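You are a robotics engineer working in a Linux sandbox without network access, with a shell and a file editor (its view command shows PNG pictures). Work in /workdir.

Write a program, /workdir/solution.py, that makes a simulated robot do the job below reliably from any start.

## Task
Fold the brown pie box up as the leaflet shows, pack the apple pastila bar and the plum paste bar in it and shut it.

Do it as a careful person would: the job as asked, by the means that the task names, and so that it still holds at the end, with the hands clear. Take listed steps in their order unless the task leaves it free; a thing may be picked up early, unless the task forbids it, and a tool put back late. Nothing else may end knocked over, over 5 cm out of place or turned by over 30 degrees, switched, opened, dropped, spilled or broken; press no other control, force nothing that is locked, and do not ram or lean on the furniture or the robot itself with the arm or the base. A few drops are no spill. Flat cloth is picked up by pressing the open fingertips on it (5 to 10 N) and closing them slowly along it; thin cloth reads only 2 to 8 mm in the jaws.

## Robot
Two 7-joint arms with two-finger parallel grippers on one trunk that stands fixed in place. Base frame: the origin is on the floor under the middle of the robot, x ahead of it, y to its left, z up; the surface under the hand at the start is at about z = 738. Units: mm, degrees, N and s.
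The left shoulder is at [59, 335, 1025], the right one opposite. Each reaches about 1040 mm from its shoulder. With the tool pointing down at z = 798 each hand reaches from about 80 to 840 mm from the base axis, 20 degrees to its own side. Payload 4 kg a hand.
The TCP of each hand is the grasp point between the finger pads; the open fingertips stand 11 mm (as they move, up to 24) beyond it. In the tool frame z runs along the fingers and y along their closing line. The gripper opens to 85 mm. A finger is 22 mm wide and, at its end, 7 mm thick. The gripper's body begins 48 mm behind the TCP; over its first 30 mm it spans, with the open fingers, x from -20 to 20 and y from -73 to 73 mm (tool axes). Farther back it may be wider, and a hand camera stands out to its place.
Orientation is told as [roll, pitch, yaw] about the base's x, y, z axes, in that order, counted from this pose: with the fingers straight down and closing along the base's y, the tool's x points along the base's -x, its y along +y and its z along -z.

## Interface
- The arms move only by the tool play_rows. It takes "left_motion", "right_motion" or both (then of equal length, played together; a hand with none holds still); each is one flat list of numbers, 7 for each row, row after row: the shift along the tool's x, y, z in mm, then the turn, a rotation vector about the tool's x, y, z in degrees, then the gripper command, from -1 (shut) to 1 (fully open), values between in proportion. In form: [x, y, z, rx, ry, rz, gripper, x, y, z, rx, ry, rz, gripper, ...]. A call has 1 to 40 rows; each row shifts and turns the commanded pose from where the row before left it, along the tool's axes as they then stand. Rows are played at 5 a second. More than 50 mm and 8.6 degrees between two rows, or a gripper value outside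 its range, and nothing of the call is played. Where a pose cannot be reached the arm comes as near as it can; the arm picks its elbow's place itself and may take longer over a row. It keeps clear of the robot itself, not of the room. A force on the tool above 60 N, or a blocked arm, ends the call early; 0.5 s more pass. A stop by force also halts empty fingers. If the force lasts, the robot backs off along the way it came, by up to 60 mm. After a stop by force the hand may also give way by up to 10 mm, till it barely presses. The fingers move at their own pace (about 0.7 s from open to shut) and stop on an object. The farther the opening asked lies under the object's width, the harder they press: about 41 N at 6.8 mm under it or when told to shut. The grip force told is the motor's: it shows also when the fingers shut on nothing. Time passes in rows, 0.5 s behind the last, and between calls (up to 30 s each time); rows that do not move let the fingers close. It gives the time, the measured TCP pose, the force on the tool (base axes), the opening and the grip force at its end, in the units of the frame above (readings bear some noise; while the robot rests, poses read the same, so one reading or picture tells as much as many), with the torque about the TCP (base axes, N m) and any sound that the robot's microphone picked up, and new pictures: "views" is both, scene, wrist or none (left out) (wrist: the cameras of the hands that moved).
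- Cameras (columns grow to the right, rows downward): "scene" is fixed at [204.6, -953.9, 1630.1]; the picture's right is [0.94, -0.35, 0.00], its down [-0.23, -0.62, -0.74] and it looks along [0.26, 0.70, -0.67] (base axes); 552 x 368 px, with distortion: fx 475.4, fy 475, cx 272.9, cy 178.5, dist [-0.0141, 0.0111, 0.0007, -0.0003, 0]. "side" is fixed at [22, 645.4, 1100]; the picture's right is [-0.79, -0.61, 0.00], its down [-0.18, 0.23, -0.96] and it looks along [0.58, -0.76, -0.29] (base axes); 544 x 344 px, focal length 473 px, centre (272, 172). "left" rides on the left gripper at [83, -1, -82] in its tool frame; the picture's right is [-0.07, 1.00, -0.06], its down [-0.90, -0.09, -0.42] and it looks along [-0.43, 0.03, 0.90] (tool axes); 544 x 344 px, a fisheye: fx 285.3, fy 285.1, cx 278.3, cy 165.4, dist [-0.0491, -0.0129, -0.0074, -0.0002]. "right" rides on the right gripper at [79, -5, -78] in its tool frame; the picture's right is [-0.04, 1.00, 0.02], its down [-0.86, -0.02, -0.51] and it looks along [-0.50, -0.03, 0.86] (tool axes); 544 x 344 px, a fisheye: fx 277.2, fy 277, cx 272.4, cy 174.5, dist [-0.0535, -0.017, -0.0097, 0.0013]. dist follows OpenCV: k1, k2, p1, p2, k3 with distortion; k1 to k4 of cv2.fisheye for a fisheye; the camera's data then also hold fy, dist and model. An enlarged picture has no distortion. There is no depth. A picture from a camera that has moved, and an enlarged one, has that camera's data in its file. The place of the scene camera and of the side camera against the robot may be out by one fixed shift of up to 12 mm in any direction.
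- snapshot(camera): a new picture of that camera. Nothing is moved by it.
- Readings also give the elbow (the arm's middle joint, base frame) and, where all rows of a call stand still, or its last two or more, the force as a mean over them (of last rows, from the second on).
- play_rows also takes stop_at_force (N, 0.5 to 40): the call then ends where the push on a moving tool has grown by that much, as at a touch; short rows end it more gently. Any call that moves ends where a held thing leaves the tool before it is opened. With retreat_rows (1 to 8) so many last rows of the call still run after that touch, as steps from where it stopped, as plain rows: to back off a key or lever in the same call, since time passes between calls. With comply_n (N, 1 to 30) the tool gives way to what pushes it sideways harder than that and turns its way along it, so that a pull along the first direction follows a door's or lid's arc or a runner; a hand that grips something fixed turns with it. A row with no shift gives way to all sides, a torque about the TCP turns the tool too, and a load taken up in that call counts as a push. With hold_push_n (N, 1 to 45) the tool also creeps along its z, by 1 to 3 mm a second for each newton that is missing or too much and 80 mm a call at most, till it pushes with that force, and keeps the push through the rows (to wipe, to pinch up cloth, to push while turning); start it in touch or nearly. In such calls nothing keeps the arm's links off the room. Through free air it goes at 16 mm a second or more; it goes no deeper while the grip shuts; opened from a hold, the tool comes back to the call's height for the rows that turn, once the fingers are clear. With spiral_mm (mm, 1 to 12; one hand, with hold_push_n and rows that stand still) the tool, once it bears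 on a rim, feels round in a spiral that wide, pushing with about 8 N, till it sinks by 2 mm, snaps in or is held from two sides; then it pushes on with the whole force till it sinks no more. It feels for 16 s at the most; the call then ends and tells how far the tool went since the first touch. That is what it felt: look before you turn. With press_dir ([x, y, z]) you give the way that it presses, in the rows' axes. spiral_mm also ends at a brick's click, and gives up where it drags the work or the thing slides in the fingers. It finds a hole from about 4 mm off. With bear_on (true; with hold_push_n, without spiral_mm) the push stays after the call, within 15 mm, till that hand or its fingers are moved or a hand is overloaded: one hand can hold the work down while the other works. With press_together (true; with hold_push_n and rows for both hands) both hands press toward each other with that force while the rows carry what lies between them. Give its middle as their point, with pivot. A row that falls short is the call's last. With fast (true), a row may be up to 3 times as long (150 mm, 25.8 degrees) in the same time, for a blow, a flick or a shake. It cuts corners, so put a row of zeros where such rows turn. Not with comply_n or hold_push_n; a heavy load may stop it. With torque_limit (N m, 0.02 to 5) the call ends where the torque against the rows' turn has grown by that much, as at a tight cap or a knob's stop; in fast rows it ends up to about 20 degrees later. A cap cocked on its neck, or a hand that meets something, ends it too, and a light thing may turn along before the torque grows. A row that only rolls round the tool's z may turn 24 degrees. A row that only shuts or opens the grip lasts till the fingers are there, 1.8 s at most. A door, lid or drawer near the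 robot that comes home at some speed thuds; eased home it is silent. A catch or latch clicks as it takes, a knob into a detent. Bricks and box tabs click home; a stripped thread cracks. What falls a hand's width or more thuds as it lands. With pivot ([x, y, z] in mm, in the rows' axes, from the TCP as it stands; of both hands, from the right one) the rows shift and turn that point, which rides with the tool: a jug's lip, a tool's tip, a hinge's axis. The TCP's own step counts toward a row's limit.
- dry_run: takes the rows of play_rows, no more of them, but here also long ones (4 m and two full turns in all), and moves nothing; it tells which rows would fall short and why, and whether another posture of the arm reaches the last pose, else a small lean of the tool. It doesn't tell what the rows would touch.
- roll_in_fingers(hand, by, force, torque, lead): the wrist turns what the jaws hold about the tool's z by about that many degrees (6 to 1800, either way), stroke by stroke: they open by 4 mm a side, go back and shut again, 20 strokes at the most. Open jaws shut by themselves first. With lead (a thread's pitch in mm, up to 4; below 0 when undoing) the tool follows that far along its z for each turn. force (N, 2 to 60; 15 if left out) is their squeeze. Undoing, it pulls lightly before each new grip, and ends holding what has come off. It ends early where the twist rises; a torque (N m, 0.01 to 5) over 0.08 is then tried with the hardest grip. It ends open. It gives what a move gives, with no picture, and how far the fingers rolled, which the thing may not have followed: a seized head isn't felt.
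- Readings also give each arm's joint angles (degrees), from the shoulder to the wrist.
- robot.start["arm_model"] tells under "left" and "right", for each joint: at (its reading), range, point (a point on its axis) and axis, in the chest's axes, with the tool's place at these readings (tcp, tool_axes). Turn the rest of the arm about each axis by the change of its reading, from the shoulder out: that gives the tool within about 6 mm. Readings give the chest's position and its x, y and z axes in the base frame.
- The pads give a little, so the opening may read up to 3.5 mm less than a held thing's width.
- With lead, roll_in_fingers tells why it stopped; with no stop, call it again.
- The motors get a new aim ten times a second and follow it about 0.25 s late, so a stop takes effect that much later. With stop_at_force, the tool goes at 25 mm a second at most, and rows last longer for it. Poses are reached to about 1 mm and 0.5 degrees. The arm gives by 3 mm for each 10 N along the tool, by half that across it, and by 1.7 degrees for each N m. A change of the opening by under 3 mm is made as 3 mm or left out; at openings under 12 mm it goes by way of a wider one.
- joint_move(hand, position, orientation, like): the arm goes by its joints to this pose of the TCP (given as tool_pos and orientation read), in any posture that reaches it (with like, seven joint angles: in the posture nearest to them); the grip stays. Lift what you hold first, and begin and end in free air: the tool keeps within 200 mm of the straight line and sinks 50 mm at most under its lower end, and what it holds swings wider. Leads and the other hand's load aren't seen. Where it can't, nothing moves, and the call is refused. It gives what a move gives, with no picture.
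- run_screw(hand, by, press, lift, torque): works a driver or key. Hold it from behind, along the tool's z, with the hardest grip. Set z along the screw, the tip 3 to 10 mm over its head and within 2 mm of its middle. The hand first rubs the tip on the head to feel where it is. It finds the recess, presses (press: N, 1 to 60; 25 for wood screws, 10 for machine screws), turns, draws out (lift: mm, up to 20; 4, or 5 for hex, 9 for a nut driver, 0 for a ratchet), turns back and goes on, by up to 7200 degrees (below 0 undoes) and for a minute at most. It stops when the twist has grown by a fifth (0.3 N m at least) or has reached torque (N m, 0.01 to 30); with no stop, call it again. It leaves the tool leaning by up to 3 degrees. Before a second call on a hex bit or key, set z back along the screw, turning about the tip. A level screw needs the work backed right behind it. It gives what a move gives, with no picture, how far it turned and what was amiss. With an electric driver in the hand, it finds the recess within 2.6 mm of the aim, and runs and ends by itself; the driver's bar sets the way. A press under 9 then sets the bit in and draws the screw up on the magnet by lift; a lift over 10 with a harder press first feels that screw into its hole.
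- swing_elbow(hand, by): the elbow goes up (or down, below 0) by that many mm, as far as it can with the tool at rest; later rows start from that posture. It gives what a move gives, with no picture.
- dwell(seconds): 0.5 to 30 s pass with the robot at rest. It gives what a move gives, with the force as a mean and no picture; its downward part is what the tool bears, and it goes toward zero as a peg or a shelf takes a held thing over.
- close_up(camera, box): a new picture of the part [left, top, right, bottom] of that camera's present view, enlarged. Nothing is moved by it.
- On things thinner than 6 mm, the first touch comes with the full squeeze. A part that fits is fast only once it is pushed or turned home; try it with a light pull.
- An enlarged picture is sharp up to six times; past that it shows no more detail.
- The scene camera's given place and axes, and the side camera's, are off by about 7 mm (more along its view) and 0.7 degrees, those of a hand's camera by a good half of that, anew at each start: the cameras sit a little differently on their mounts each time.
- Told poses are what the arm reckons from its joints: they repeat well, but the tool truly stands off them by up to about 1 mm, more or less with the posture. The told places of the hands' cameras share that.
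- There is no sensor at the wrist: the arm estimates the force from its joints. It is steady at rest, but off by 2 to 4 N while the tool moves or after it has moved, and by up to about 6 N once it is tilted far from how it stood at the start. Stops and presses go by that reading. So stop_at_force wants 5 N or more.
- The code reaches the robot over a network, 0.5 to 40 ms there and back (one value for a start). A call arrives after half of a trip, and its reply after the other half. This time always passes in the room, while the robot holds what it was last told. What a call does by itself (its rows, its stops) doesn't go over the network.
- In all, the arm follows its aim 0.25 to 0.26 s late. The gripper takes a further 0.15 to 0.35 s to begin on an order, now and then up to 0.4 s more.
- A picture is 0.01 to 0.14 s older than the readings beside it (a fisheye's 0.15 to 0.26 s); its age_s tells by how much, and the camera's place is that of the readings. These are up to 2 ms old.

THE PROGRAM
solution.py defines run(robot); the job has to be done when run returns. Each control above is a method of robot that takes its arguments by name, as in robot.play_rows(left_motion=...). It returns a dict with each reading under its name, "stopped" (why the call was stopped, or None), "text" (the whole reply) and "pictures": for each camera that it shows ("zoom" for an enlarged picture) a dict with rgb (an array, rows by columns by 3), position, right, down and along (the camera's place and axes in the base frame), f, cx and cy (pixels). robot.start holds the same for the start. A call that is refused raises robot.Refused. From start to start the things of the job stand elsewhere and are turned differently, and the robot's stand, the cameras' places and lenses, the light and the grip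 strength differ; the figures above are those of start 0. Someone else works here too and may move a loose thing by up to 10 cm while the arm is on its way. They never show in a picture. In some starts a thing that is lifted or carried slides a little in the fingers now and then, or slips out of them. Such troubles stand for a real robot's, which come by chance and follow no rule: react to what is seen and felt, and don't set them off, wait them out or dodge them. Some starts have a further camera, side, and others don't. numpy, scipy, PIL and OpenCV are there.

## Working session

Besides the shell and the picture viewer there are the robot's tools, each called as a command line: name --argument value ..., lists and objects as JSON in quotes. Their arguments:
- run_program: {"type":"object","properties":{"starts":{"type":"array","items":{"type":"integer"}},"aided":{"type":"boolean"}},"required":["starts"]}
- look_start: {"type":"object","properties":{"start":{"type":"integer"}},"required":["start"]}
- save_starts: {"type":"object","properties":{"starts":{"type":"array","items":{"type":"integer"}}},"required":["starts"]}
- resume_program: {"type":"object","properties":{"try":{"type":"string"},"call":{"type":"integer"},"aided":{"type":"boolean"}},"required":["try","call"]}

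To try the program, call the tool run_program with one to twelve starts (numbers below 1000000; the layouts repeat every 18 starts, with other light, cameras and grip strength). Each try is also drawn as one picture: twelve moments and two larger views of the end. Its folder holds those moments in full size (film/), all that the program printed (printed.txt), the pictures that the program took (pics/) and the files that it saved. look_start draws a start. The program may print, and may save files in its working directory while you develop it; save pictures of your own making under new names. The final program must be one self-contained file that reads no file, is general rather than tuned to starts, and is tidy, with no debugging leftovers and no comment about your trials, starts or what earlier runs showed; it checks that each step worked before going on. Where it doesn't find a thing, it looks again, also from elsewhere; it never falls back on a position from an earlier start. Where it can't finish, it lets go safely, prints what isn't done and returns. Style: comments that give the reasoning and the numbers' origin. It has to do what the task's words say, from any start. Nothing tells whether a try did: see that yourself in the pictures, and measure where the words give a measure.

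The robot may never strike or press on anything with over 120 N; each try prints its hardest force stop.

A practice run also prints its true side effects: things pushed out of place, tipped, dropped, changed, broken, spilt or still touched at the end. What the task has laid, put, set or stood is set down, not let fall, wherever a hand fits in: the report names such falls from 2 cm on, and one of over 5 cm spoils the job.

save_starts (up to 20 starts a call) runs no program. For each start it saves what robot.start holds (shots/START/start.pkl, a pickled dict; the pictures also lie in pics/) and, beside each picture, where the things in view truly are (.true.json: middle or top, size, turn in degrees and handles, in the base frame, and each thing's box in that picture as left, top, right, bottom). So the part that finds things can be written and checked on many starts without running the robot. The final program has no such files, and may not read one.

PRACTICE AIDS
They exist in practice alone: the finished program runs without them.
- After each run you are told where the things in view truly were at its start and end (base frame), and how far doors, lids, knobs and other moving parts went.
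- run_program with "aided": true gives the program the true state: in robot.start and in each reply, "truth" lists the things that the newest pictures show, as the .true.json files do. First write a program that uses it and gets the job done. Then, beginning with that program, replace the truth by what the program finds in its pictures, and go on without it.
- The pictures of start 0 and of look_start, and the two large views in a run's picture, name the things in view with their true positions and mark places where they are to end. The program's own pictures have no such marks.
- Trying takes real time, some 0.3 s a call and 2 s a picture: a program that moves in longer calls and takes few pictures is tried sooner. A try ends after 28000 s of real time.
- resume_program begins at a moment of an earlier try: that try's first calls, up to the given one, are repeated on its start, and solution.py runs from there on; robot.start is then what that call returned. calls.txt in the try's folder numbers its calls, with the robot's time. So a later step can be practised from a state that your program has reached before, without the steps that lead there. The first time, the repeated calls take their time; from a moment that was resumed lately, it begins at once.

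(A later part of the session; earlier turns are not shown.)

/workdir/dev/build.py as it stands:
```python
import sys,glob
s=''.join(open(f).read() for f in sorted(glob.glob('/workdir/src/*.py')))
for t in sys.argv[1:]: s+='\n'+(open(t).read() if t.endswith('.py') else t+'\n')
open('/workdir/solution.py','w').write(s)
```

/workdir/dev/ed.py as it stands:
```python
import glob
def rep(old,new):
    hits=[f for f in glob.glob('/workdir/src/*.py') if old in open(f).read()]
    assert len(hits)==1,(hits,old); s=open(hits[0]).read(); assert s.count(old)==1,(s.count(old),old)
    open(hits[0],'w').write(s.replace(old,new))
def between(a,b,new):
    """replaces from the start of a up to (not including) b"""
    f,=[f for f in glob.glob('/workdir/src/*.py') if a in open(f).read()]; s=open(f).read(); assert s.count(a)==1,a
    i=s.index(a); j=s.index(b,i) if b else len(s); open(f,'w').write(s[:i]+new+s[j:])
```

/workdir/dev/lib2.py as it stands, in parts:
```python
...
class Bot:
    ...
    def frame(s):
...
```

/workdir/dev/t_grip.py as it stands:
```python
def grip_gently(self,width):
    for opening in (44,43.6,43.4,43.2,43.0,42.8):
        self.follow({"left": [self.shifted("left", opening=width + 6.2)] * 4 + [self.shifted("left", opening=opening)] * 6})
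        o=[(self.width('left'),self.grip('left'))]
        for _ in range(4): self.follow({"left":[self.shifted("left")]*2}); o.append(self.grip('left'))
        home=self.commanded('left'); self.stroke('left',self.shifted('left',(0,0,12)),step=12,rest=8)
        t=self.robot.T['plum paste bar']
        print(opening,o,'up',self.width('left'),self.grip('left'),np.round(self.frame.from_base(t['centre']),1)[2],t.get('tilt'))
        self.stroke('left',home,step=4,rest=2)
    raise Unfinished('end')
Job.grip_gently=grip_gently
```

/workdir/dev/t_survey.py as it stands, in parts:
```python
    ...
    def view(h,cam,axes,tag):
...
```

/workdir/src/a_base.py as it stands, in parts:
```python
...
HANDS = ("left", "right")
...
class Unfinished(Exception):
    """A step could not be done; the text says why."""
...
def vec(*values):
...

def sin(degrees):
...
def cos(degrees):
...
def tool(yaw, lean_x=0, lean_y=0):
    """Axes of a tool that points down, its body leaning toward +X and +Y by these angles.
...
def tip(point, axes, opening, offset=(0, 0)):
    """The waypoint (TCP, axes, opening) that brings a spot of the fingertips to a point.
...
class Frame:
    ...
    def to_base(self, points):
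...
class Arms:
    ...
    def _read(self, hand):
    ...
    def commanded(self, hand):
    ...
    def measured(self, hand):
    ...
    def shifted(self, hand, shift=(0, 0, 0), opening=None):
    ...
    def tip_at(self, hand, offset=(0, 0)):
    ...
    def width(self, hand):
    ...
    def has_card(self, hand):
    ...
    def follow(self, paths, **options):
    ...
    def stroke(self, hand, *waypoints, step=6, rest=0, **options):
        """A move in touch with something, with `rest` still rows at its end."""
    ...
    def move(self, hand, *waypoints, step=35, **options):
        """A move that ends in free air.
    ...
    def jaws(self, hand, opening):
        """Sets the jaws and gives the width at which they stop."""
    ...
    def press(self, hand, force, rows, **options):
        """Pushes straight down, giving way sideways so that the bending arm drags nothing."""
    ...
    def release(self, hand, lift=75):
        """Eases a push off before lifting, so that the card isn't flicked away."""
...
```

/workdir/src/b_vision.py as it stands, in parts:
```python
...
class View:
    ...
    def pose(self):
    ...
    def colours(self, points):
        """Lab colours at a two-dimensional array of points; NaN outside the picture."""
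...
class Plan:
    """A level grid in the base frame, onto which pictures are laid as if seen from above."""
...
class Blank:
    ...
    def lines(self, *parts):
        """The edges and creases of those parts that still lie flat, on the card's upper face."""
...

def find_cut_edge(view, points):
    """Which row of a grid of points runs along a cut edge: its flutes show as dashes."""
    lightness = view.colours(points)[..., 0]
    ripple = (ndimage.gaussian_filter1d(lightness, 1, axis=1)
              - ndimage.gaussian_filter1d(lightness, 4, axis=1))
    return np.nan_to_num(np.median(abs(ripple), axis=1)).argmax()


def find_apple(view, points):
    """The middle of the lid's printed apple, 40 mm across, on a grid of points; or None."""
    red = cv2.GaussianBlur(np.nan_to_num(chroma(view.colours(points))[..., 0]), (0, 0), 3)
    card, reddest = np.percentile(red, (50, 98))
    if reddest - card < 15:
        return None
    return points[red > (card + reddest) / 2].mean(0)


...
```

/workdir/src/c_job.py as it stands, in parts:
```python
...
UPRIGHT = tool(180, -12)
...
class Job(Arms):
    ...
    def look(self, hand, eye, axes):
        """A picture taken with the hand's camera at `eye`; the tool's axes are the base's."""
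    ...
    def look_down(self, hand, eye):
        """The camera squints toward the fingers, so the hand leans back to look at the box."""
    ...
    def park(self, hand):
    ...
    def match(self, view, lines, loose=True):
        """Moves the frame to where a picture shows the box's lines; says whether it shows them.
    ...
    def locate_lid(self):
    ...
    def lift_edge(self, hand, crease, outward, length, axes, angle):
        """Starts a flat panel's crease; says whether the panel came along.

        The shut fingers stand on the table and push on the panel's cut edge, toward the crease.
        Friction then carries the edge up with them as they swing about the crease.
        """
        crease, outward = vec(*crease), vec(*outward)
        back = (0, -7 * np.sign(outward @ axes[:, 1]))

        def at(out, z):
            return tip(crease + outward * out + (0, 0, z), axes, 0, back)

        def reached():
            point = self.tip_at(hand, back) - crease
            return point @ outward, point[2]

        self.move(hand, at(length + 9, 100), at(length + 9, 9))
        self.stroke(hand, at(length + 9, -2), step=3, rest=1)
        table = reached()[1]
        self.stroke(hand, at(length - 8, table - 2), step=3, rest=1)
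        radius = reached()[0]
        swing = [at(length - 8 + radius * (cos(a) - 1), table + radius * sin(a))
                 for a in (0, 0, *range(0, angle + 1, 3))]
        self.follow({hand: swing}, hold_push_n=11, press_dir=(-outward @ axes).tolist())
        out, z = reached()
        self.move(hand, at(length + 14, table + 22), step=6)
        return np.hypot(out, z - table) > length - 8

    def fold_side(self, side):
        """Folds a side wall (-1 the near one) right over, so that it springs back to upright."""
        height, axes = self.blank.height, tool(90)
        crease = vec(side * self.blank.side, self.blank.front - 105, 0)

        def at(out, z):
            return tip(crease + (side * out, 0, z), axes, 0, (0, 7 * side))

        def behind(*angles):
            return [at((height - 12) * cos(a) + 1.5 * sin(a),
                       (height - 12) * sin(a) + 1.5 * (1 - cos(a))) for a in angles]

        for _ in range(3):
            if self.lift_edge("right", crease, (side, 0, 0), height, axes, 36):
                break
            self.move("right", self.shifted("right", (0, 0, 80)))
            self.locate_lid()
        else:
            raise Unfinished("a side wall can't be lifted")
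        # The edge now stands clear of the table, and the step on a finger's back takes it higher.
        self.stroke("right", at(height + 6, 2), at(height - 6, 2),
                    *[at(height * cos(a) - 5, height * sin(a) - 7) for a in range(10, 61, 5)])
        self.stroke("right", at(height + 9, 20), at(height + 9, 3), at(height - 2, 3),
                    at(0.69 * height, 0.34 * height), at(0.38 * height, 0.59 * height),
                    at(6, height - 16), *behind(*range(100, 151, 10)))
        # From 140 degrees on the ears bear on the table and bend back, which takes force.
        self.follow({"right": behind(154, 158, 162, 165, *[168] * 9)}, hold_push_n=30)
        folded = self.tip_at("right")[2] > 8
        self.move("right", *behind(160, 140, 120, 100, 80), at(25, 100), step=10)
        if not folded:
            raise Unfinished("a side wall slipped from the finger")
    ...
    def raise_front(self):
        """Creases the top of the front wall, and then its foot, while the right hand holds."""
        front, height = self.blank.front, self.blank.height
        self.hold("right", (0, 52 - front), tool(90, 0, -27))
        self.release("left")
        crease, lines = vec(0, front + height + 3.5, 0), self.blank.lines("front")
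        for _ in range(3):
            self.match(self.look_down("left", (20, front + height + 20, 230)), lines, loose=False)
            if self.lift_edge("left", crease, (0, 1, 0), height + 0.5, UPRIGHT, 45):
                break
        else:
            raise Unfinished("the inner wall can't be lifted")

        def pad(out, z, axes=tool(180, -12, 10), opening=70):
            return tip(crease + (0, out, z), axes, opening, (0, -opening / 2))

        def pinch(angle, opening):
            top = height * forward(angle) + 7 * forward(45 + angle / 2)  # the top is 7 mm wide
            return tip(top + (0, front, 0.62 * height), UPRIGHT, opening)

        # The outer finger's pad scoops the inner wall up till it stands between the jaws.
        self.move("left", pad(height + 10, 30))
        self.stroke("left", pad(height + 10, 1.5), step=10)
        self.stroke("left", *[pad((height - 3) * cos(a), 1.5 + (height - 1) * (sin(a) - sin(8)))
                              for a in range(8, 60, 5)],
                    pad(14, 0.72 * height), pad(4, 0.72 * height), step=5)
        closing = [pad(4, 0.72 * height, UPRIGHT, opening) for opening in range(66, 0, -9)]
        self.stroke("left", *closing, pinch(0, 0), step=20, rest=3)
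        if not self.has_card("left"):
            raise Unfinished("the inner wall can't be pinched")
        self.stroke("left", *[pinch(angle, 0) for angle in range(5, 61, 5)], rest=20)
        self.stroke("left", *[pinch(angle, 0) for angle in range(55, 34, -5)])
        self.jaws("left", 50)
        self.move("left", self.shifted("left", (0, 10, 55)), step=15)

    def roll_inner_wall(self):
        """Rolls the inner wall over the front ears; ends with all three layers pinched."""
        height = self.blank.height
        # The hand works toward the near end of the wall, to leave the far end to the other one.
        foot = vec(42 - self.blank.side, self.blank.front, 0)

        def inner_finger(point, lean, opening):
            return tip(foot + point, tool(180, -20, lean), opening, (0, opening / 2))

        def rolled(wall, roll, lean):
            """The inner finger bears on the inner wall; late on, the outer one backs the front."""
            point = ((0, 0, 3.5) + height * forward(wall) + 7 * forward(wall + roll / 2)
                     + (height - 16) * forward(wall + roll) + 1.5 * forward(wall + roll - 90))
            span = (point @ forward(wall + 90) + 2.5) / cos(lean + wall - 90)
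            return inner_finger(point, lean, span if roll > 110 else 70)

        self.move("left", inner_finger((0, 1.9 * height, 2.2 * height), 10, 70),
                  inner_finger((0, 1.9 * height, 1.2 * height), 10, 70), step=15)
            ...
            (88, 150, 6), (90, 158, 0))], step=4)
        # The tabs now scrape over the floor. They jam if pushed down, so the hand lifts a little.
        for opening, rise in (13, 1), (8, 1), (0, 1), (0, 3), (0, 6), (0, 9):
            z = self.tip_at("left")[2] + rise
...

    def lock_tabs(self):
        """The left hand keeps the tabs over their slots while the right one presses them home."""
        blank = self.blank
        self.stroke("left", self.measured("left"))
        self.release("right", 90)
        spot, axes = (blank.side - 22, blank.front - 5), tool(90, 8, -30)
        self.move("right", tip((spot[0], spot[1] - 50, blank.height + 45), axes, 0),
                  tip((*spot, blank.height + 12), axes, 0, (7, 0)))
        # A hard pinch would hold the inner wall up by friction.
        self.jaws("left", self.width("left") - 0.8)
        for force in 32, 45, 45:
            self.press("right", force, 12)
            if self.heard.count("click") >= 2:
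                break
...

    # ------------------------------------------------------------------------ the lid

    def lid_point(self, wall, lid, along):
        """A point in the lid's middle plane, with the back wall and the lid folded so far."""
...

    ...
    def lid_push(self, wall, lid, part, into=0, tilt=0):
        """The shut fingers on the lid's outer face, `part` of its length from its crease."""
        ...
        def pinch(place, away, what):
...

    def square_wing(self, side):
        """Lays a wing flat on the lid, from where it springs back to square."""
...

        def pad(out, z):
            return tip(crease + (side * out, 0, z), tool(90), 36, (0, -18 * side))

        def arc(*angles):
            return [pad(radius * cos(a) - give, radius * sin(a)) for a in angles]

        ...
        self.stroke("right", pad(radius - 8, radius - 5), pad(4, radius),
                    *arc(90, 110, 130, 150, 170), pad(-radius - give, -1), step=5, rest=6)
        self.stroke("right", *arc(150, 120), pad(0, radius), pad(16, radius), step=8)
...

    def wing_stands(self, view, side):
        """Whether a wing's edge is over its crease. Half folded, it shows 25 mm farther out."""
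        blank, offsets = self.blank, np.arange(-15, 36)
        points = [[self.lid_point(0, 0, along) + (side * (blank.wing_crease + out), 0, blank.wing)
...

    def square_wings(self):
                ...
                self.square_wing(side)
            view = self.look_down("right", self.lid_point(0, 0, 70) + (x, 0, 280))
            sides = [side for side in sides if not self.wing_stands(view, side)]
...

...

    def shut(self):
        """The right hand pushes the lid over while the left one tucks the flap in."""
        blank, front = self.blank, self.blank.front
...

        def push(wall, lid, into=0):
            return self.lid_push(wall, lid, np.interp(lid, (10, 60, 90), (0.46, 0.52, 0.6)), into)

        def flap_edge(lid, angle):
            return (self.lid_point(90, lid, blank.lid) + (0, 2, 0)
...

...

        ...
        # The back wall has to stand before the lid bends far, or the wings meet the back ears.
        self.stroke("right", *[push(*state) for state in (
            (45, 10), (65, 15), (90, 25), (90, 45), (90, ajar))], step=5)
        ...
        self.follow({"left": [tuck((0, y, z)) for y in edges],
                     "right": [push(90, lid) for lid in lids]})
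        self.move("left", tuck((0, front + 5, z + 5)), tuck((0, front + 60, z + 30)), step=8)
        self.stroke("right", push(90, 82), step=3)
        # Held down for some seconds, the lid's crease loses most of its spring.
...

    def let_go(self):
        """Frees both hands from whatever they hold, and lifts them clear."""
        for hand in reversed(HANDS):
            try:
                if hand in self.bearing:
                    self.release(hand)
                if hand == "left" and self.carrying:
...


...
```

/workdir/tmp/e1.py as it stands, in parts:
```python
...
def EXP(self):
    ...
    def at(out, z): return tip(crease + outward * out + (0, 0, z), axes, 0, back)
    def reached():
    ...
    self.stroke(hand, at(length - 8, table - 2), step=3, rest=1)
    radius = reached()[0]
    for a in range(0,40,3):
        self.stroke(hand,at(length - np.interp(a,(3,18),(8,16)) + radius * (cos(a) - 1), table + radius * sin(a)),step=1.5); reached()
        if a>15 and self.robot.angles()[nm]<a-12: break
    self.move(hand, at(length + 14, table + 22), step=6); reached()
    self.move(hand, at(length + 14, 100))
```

```bash
cd /workdir && PYTHONPATH=dev python3 - <<'E'
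from ed import *
between('def find_cut_edge(', 'def find_apple(', '''def shows_cut_edge(view, points):
    """Whether a row of a grid of points runs along a cut edge, whose flutes show as dashes."""
    lightness = view.colours(points)[..., 0]
    ripple = (ndimage.gaussian_filter1d(lightness, 1, axis=1)
              - ndimage.gaussian_filter1d(lightness, 4, axis=1))
    # The dashes ripple by 3.5 or more, the card's faces and the table by less than 1.
    return np.nan_to_num(np.median(abs(ripple), axis=1)).max() > 1.8


''')
between('''        radius = reached()[0]
''','    def fold_side(', '''        radius = reached()[0]
        # The crease resists with up to 7 N and rubber holds 0.7 of the push, so the aim goes
        # deeper into the edge as the crease tightens: the arm's give turns that into 13 N.
        self.follow({hand: [at(length - np.interp(a, (3, 18), (8, 16)) + radius * (cos(a) - 1),
                               table + radius * sin(a)) for a in np.linspace(0, angle, 37)]})
        lifted = (self.measured(hand)[0] - self.commanded(hand)[0]) @ outward > 2.5
        self.move(hand, at(length + 14, table + 22), step=6)
        self.move(hand, at(length + 14, 100))
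        return lifted

''')
between('''        for _ in range(3):
            if self.lift_edge("right"''','''        self.stroke("right", at(height + 6, 2)''','''        for _ in range(5):
            lifted = self.lift_edge("right", crease, (side, 0, 0), height, axes, 36)
            self.locate_lid()
            if lifted:
                break
        else:
            raise Unfinished("a side wall can't be lifted")
        # The edge now stands clear of the table, and the step on a finger's back takes it higher.
        self.move("right", at(height + 14, 100), at(height + 14, 22))
''')
rep('''        for _ in range(3):
            self.match(self.look_down("left"''','''        for _ in range(5):
            self.match(self.look_down("left"''')
between('''        # The tabs now scrape over the floor.''','''    # ------------------------------------------------------------------------ the lid''','''        # The tabs now scrape over the floor. They jam unless the finger pushes close to them
        # and lifts a little as it does.
        self.stroke("left", *[inner_finger(vec(0, -26, z), 0, 34) for z in (24, height - 41)],
                    step=3, rest=2)
        for opening, rise in (20, 0), (13, 1), (8, 1), (0, 1), (0, 3), (0, 6), (0, 9):
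            point = foot + (0, min(2 - opening / 2, -3.5), self.tip_at("left")[2] + rise)
            self.stroke("left", tip(point, tool(180, -20), opening), rest=3)
            if self.width("left") < 11:
                break
        if not 8 < self.width("left") < 11:  # three layers of card
            raise Unfinished("the inner wall doesn't lie against the ears")

    def lock_tabs(self):
        """The left hand keeps the tabs over their slots while the right one presses them home."""
        blank = self.blank
        self.stroke("left", self.measured("left"))
        self.release("right", 90)
        spot, axes = (blank.side - 22, blank.front - 5), tool(90, 8, -30)
        self.move("right", tip((spot[0], spot[1] - 50, blank.height + 45), axes, 0),
                  tip((*spot, blank.height + 12), axes, 0, (7, 0)))
        for force in 34, 45, 45:
            self.jaws("left", 0)
            self.press("right", force, 12)
            self.jaws("left", 14)  # the pinch may hold the inner wall up by friction
            self.press("right", force, 8)
            self.press("right", 1, 14)
            if self.heard.count("click") >= 2:
                break
        else:
            raise Unfinished("the inner wall's tabs haven't clicked home")
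        # From here on the left hand holds the tray, with its tips half way down the wall.
        self.move("left", self.shifted("left", (0, 0, 29 - self.tip_at("left")[2])), step=6)
        self.jaws("left", 0)
        self.move("right", self.shifted("right", (0, 0, 25)), self.shifted("right", (0, -120, 55)))

''')
between('    def square_wing(self, side):','''        def pad(out, z):
            return tip(crease + (side * out, 0, z), tool(90), 36''','''    def square_wing(self, side, reach):
        """Lays a wing flat on the lid, from where it springs back to square.

        The lid swings aside under the push, the farther the lower the wing is. So the finger's
        arc ends `reach` inside the crease, whatever the wing's height.
        """
        crease = self.lid_point(0, 0, 78) + (side * self.blank.wing_crease, 0, 0)
        radius = self.blank.wing - 12

''')
rep('''[pad(radius * cos(a) - give, radius * sin(a)) for a in angles]''','''[pad(radius * (1 + cos(a)) - reach, radius * sin(a)) for a in angles]''')
rep('''pad(-radius - give, -1)''','''pad(-reach, -1)''')
between('''        blank, offsets = self.blank, np.arange(-15, 36)''','''            view = self.look_down("right", self.lid_point(0, 0, 70)''','''        blank = self.blank
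        points = [[self.lid_point(0, 0, along) + (side * (blank.wing_crease + out), 0, blank.wing)
                   for along in np.arange(55, blank.lid - 25)] for out in range(-15, 13)]
        return shows_cut_edge(view, self.frame.to_base(points))

    def square_wings(self):
        sides = [1, -1]
        for x, reach in (12, 53), (-15, 57), (30, 62), (0, 53):
            for side in sides:
                self.square_wing(side, reach)
''')
E
sed -n '/== shut/,$p' runs/073_start117/log.txt | cut -c1-170; grep -h -o "gap [-0-9.a-z]*" runs/06[89]_*/printed.txt runs/07[013]_*/printed.txt | tr '\n' ' '
```

```text
== shut
233 look_down+2 | l p[-48 20 159] e[0 0 0] F[0 -0 0] g85.2/0 |
   fit [ 559.1 -162.2  743.6] -14.4 [] 0.94
   fit [ 559.1 -162.2  743.6] -14.4 [] 0.94
234 shut+6 | l p[-0 91 19] e[-0 -0 -1] F[2 -0 1] g60.4/0 |
235 shut+8 | l p[-0 81 20] e[-0 0 0] F[0 -2 -0] g60.4/0 |
236 shut+22 | r p[-0 -175 39] e[-0 0 0] F[2 -1 -2] g0.0/22 |
237 shut+24 | r p[0 -28 93] e[0 -0 1] F[-1 -2 2] g0.0/17 | nbe=90 fbe=90 bw=90 lid=46 brown[0 3 3 -1 0] apple[2 37 15 -1 0] plum [2 -23 15 0 0]
238 shut+24 | r p[1 1 91] e[0 -0 1] F[4 -3 2] g0.0/17 | lid=61
239 shut+26 | l p[0 119 84] e[0 0 0] F[1 1 -1] g24.4/0 |
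240 shut+28 | l p[1 73 55] e[1 5 3] F[-1 8 3] g24.4/0 | lid=59 flap=91
241 shut+32 | l p[1 74 55] e[1 2 3] F[0 5 3] g24.4/0 | r p[1 13 74] e[1 -1 3] F[1 -3 4] g0.0/17 | lid=76 flap=102
242 shut+34 | l p[-0 144 83] e[-0 1 1] F[0 -1 1] g24.4/0 | flap=97
243 shut+35 | r p[1 15 70] e[1 -1 2] F[1 0 2] g0.0/18 | lid=81 flap=96
244 shut+38 | r p[2 19 58] e[1 -0 1] F[0 -1 3] g0.0/17 | bw=87 lid=93 flap=87
245 shut+39 | r p[1 18 209] e[1 -1 1] F[2 -1 1] g0.0/22 |
246 park+1 | r p[-45 -340 276] e[1 0 1] F[-0 0 0] g84.8/0 |
247 shut+41 |
248 lid_gap+2 | l p[-60 -0 155] e[-0 -0 -1] F[1 1 -3] g85.2/0 |
249 lid_gap+2 | l p[-59 130 156] e[1 0 0] F[2 -0 -2] g85.2/0 |
   gap -0.16677852787779557
250 park+1 | l p[-261 493 275] e[-1 0 -1] F[-1 2 1] g85.2/0 |
gap -1.7 gap -1.5 gap -0.4 gap 0.3 gap -0.4 gap -1.3 gap 0.5 gap -0.4 gap 1.1 gap -1.2 gap -0.7 gap 0.1 gap -0.8 gap 0.2 gap -0.3 gap -3.1 gap -0.1 gap -0.2 
```

```bash
cd /workdir && PYTHONPATH=dev python3 - <<'E'
from ed import *
rep('''    def shut(self):
        """The right hand pushes''','''    def lid_press(self, wall, lid, into=0):
        """As lid_push, with the fingers moving toward the lid's free end as it comes down."""
        return self.lid_push(wall, lid, np.interp(lid, (10, 60, 90), (0.46, 0.52, 0.6)), into)

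    def tuck_lid_in(self):
        """The right hand pushes''')
rep('''        def push(wall, lid, into=0):
            return self.lid_push(wall, lid, np.interp(lid, (10, 60, 90), (0.46, 0.52, 0.6)), into)

''','')
rep('''self.stroke("right", *[push(*state) for state in (''','''self.stroke("right", *[self.lid_press(*state) for state in (''')
rep('''[push(90, lid) for lid in lids]''','''[self.lid_press(90, lid) for lid in lids]''')
between('''        self.stroke("right", push(90, 82), step=3)''','''    def let_go(self):''','''        self.stroke("right", self.lid_press(90, 82), step=3)

    def lid_gap(self):
        """How far the lid's middle stands over the rim, by the parallax of its red apple."""
        views = [self.look("left", (-20, y, 270), self.frame.axes @ tool(180, -22))
                 for y in (0, 130)]
        self.park("left")
        top = self.frame.origin[2] + self.blank.height + 3
        lid = Plan(self.frame.origin, (60, 60), top, 1)
        apples = [find_apple(view, lid.points) for view in views]
        if any(apple is None for apple in apples):
            return np.inf
        eyes = [view.pose()[0] for view in views]
        rays = np.subtract(apples, eyes)
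        parts = np.linalg.lstsq(np.c_[rays[0], -rays[1]], eyes[1] - eyes[0], rcond=None)[0]
        gap = (eyes[0] + parts[0] * rays[0])[2] - top
        return gap if gap > -8 else np.inf  # red that lies deeper is the plum bar in an open box

    def shut(self):
        def over_lid(z):
            return self.lid_press(90, 90, -z)

        gap = np.inf
        for depth in 1.5, 3, 4.5:
            if gap > 20:  # the flap is out of the tray
                self.tuck_lid_in()
            else:
                self.move("right", over_lid(150), over_lid(gap + 15))
            # Held down for some seconds, the lid's crease loses most of its spring.
            self.stroke("right", over_lid(0), over_lid(-depth), step=3, rest=30)
            self.move("right", over_lid(5), over_lid(150), step=10)
            self.park("right")
            self.robot.dwell(seconds=3)
            gap = self.lid_gap()
            if gap < 4:
                return
        raise Unfinished("the lid doesn't stay down")

''')
E
cat runs/072_start111/printed.txt; tail -3 runs/072_start111/calls.txt
```

```text
The right hand can't be lifted clear: row 1 steps farther than a row can; nothing moved
Stopped: the inner wall's tabs haven't clicked home. Not done: lock its tabs, make room for the lid, crease the lid, fold the wings, raise the back wall, pack the apple pastila bar, pack the plum paste bar, shut the box
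139 423.2 s play_rows
140 425.1 s play_rows
141 427.6 s play_rows
```

```bash
cd /workdir && PYTHONPATH=dev python3 - <<'E'
from ed import *
rep('''"""Starts a flat panel's crease; says whether the panel came along.''','''"""Starts a flat panel's crease, so that its edge stays clear of the table.''')
rep('''        lifted = (self.measured(hand)[0] - self.commanded(hand)[0]) @ outward > 2.5
''','')
rep('''        self.move(hand, at(length + 14, 100))
        return lifted
''','')
between('''        for _ in range(5):
            lifted = self.lift_edge("right"''','''        self.stroke("right", at(height + 9, 20)''','''        for _ in range(4):
            self.lift_edge("right", crease, (side, 0, 0), height, axes, 36)
            self.move("right", at(height + 14, 100))
            self.locate_lid()  # the push has shifted the blank by a few millimetres
            # The step on a finger's back takes the edge higher, and the crease then bends the arm.
            self.move("right", at(height + 14, 100), at(height + 14, 22))
            self.stroke("right", at(height + 6, 2), at(height - 6, 2),
                        *[at(height * cos(a) - 5, height * sin(a) - 7) for a in range(10, 61, 5)])
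            if np.linalg.norm(self.measured("right")[0] - self.commanded("right")[0]) > 2.5:
                break
            self.move("right", at(height + 14, 100))
            self.locate_lid()
        else:
            raise Unfinished("a side wall can't be lifted")
''')
between('''        crease, lines = vec(0, front + height + 3.5, 0)''','''        def pad(out, z, axes=tool(180, -12, 10)''','''        crease, lines = vec(0, front + height + 3.5, 0), self.blank.lines("front")

''')
between('''        # The outer finger's pad scoops''','''        self.stroke("left", *[pinch(angle, 0) for angle in range(5, 61, 5)]''','''        for _ in range(4):
            self.match(self.look_down("left", (20, front + height + 20, 230)), lines, loose=False)
            self.lift_edge("left", crease, (0, 1, 0), height + 0.5, UPRIGHT, 45)
            # The outer finger's pad scoops the inner wall up till it stands between the jaws.
            self.move("left", pad(height + 10, 30))
            self.stroke("left", pad(height + 10, 1.5), step=10)
            self.stroke("left", *[pad((height - 3) * cos(a), 1.5 + (height - 1) * (sin(a) - sin(8)))
                                  for a in range(8, 60, 5)],
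                        pad(14, 0.72 * height), pad(4, 0.72 * height), step=5)
            closing = [pad(4, 0.72 * height, UPRIGHT, opening) for opening in range(66, 0, -9)]
            self.stroke("left", *closing, pinch(0, 0), step=20, rest=3)
            if self.has_card("left"):
                break
            self.stroke("left", pinch(0, 40), self.shifted("left", (0, 0, 70), 40), step=15)
        else:
            raise Unfinished("the inner wall can't be lifted and pinched")
''')
rep('''        for hand in reversed(HANDS):
            try:
''','''        for hand in reversed(HANDS):
            self.aim[hand] = self._read(hand)
            try:
''')
E
grep -h "fold_side+20" runs/06[89]_*/log.txt runs/07[013]_*/log.txt | grep -o "e\[[^]]*\]" | sort | uniq -c | tr '\n' ' '; awk 'length>100' src/*.py; python3 dev/build.py dev/t_log.py
```

```text
      1 e[-2 -0 2]       1 e[-2 0 2]       1 e[-3 -0 2]       2 e[-3 -1 1]       2 e[-3 -1 2]       2 e[-4 -0 1]       1 e[-4 -0 2]       2 e[-4 0 1]       1 e[-4 0 2]       1 e[-5 -0 3]       1 e[-5 -1 1]       1 e[-5 -1 2]       1 e[-5 -1 3]       1 e[-5 0 1]       1 e[-5 0 2]       1 e[-6 -0 2]       1 e[-6 -0 4]       1 e[1 -0 0]       1 e[1 0 -0]       1 e[2 -0 -1]       2 e[2 -0 0]       1 e[2 -0 1]       1 e[2 -0 2]       1 e[2 -1 -0]       1 e[2 -1 -1]       2 e[2 -1 1]       1 e[2 -1 2]       1 e[2 0 0]       1 e[2 0 2]       1 e[3 -0 1]       2 e[3 0 1]       2 e[3 0 2]       1 e[4 -0 4]       1 e[4 -1 1] 
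```

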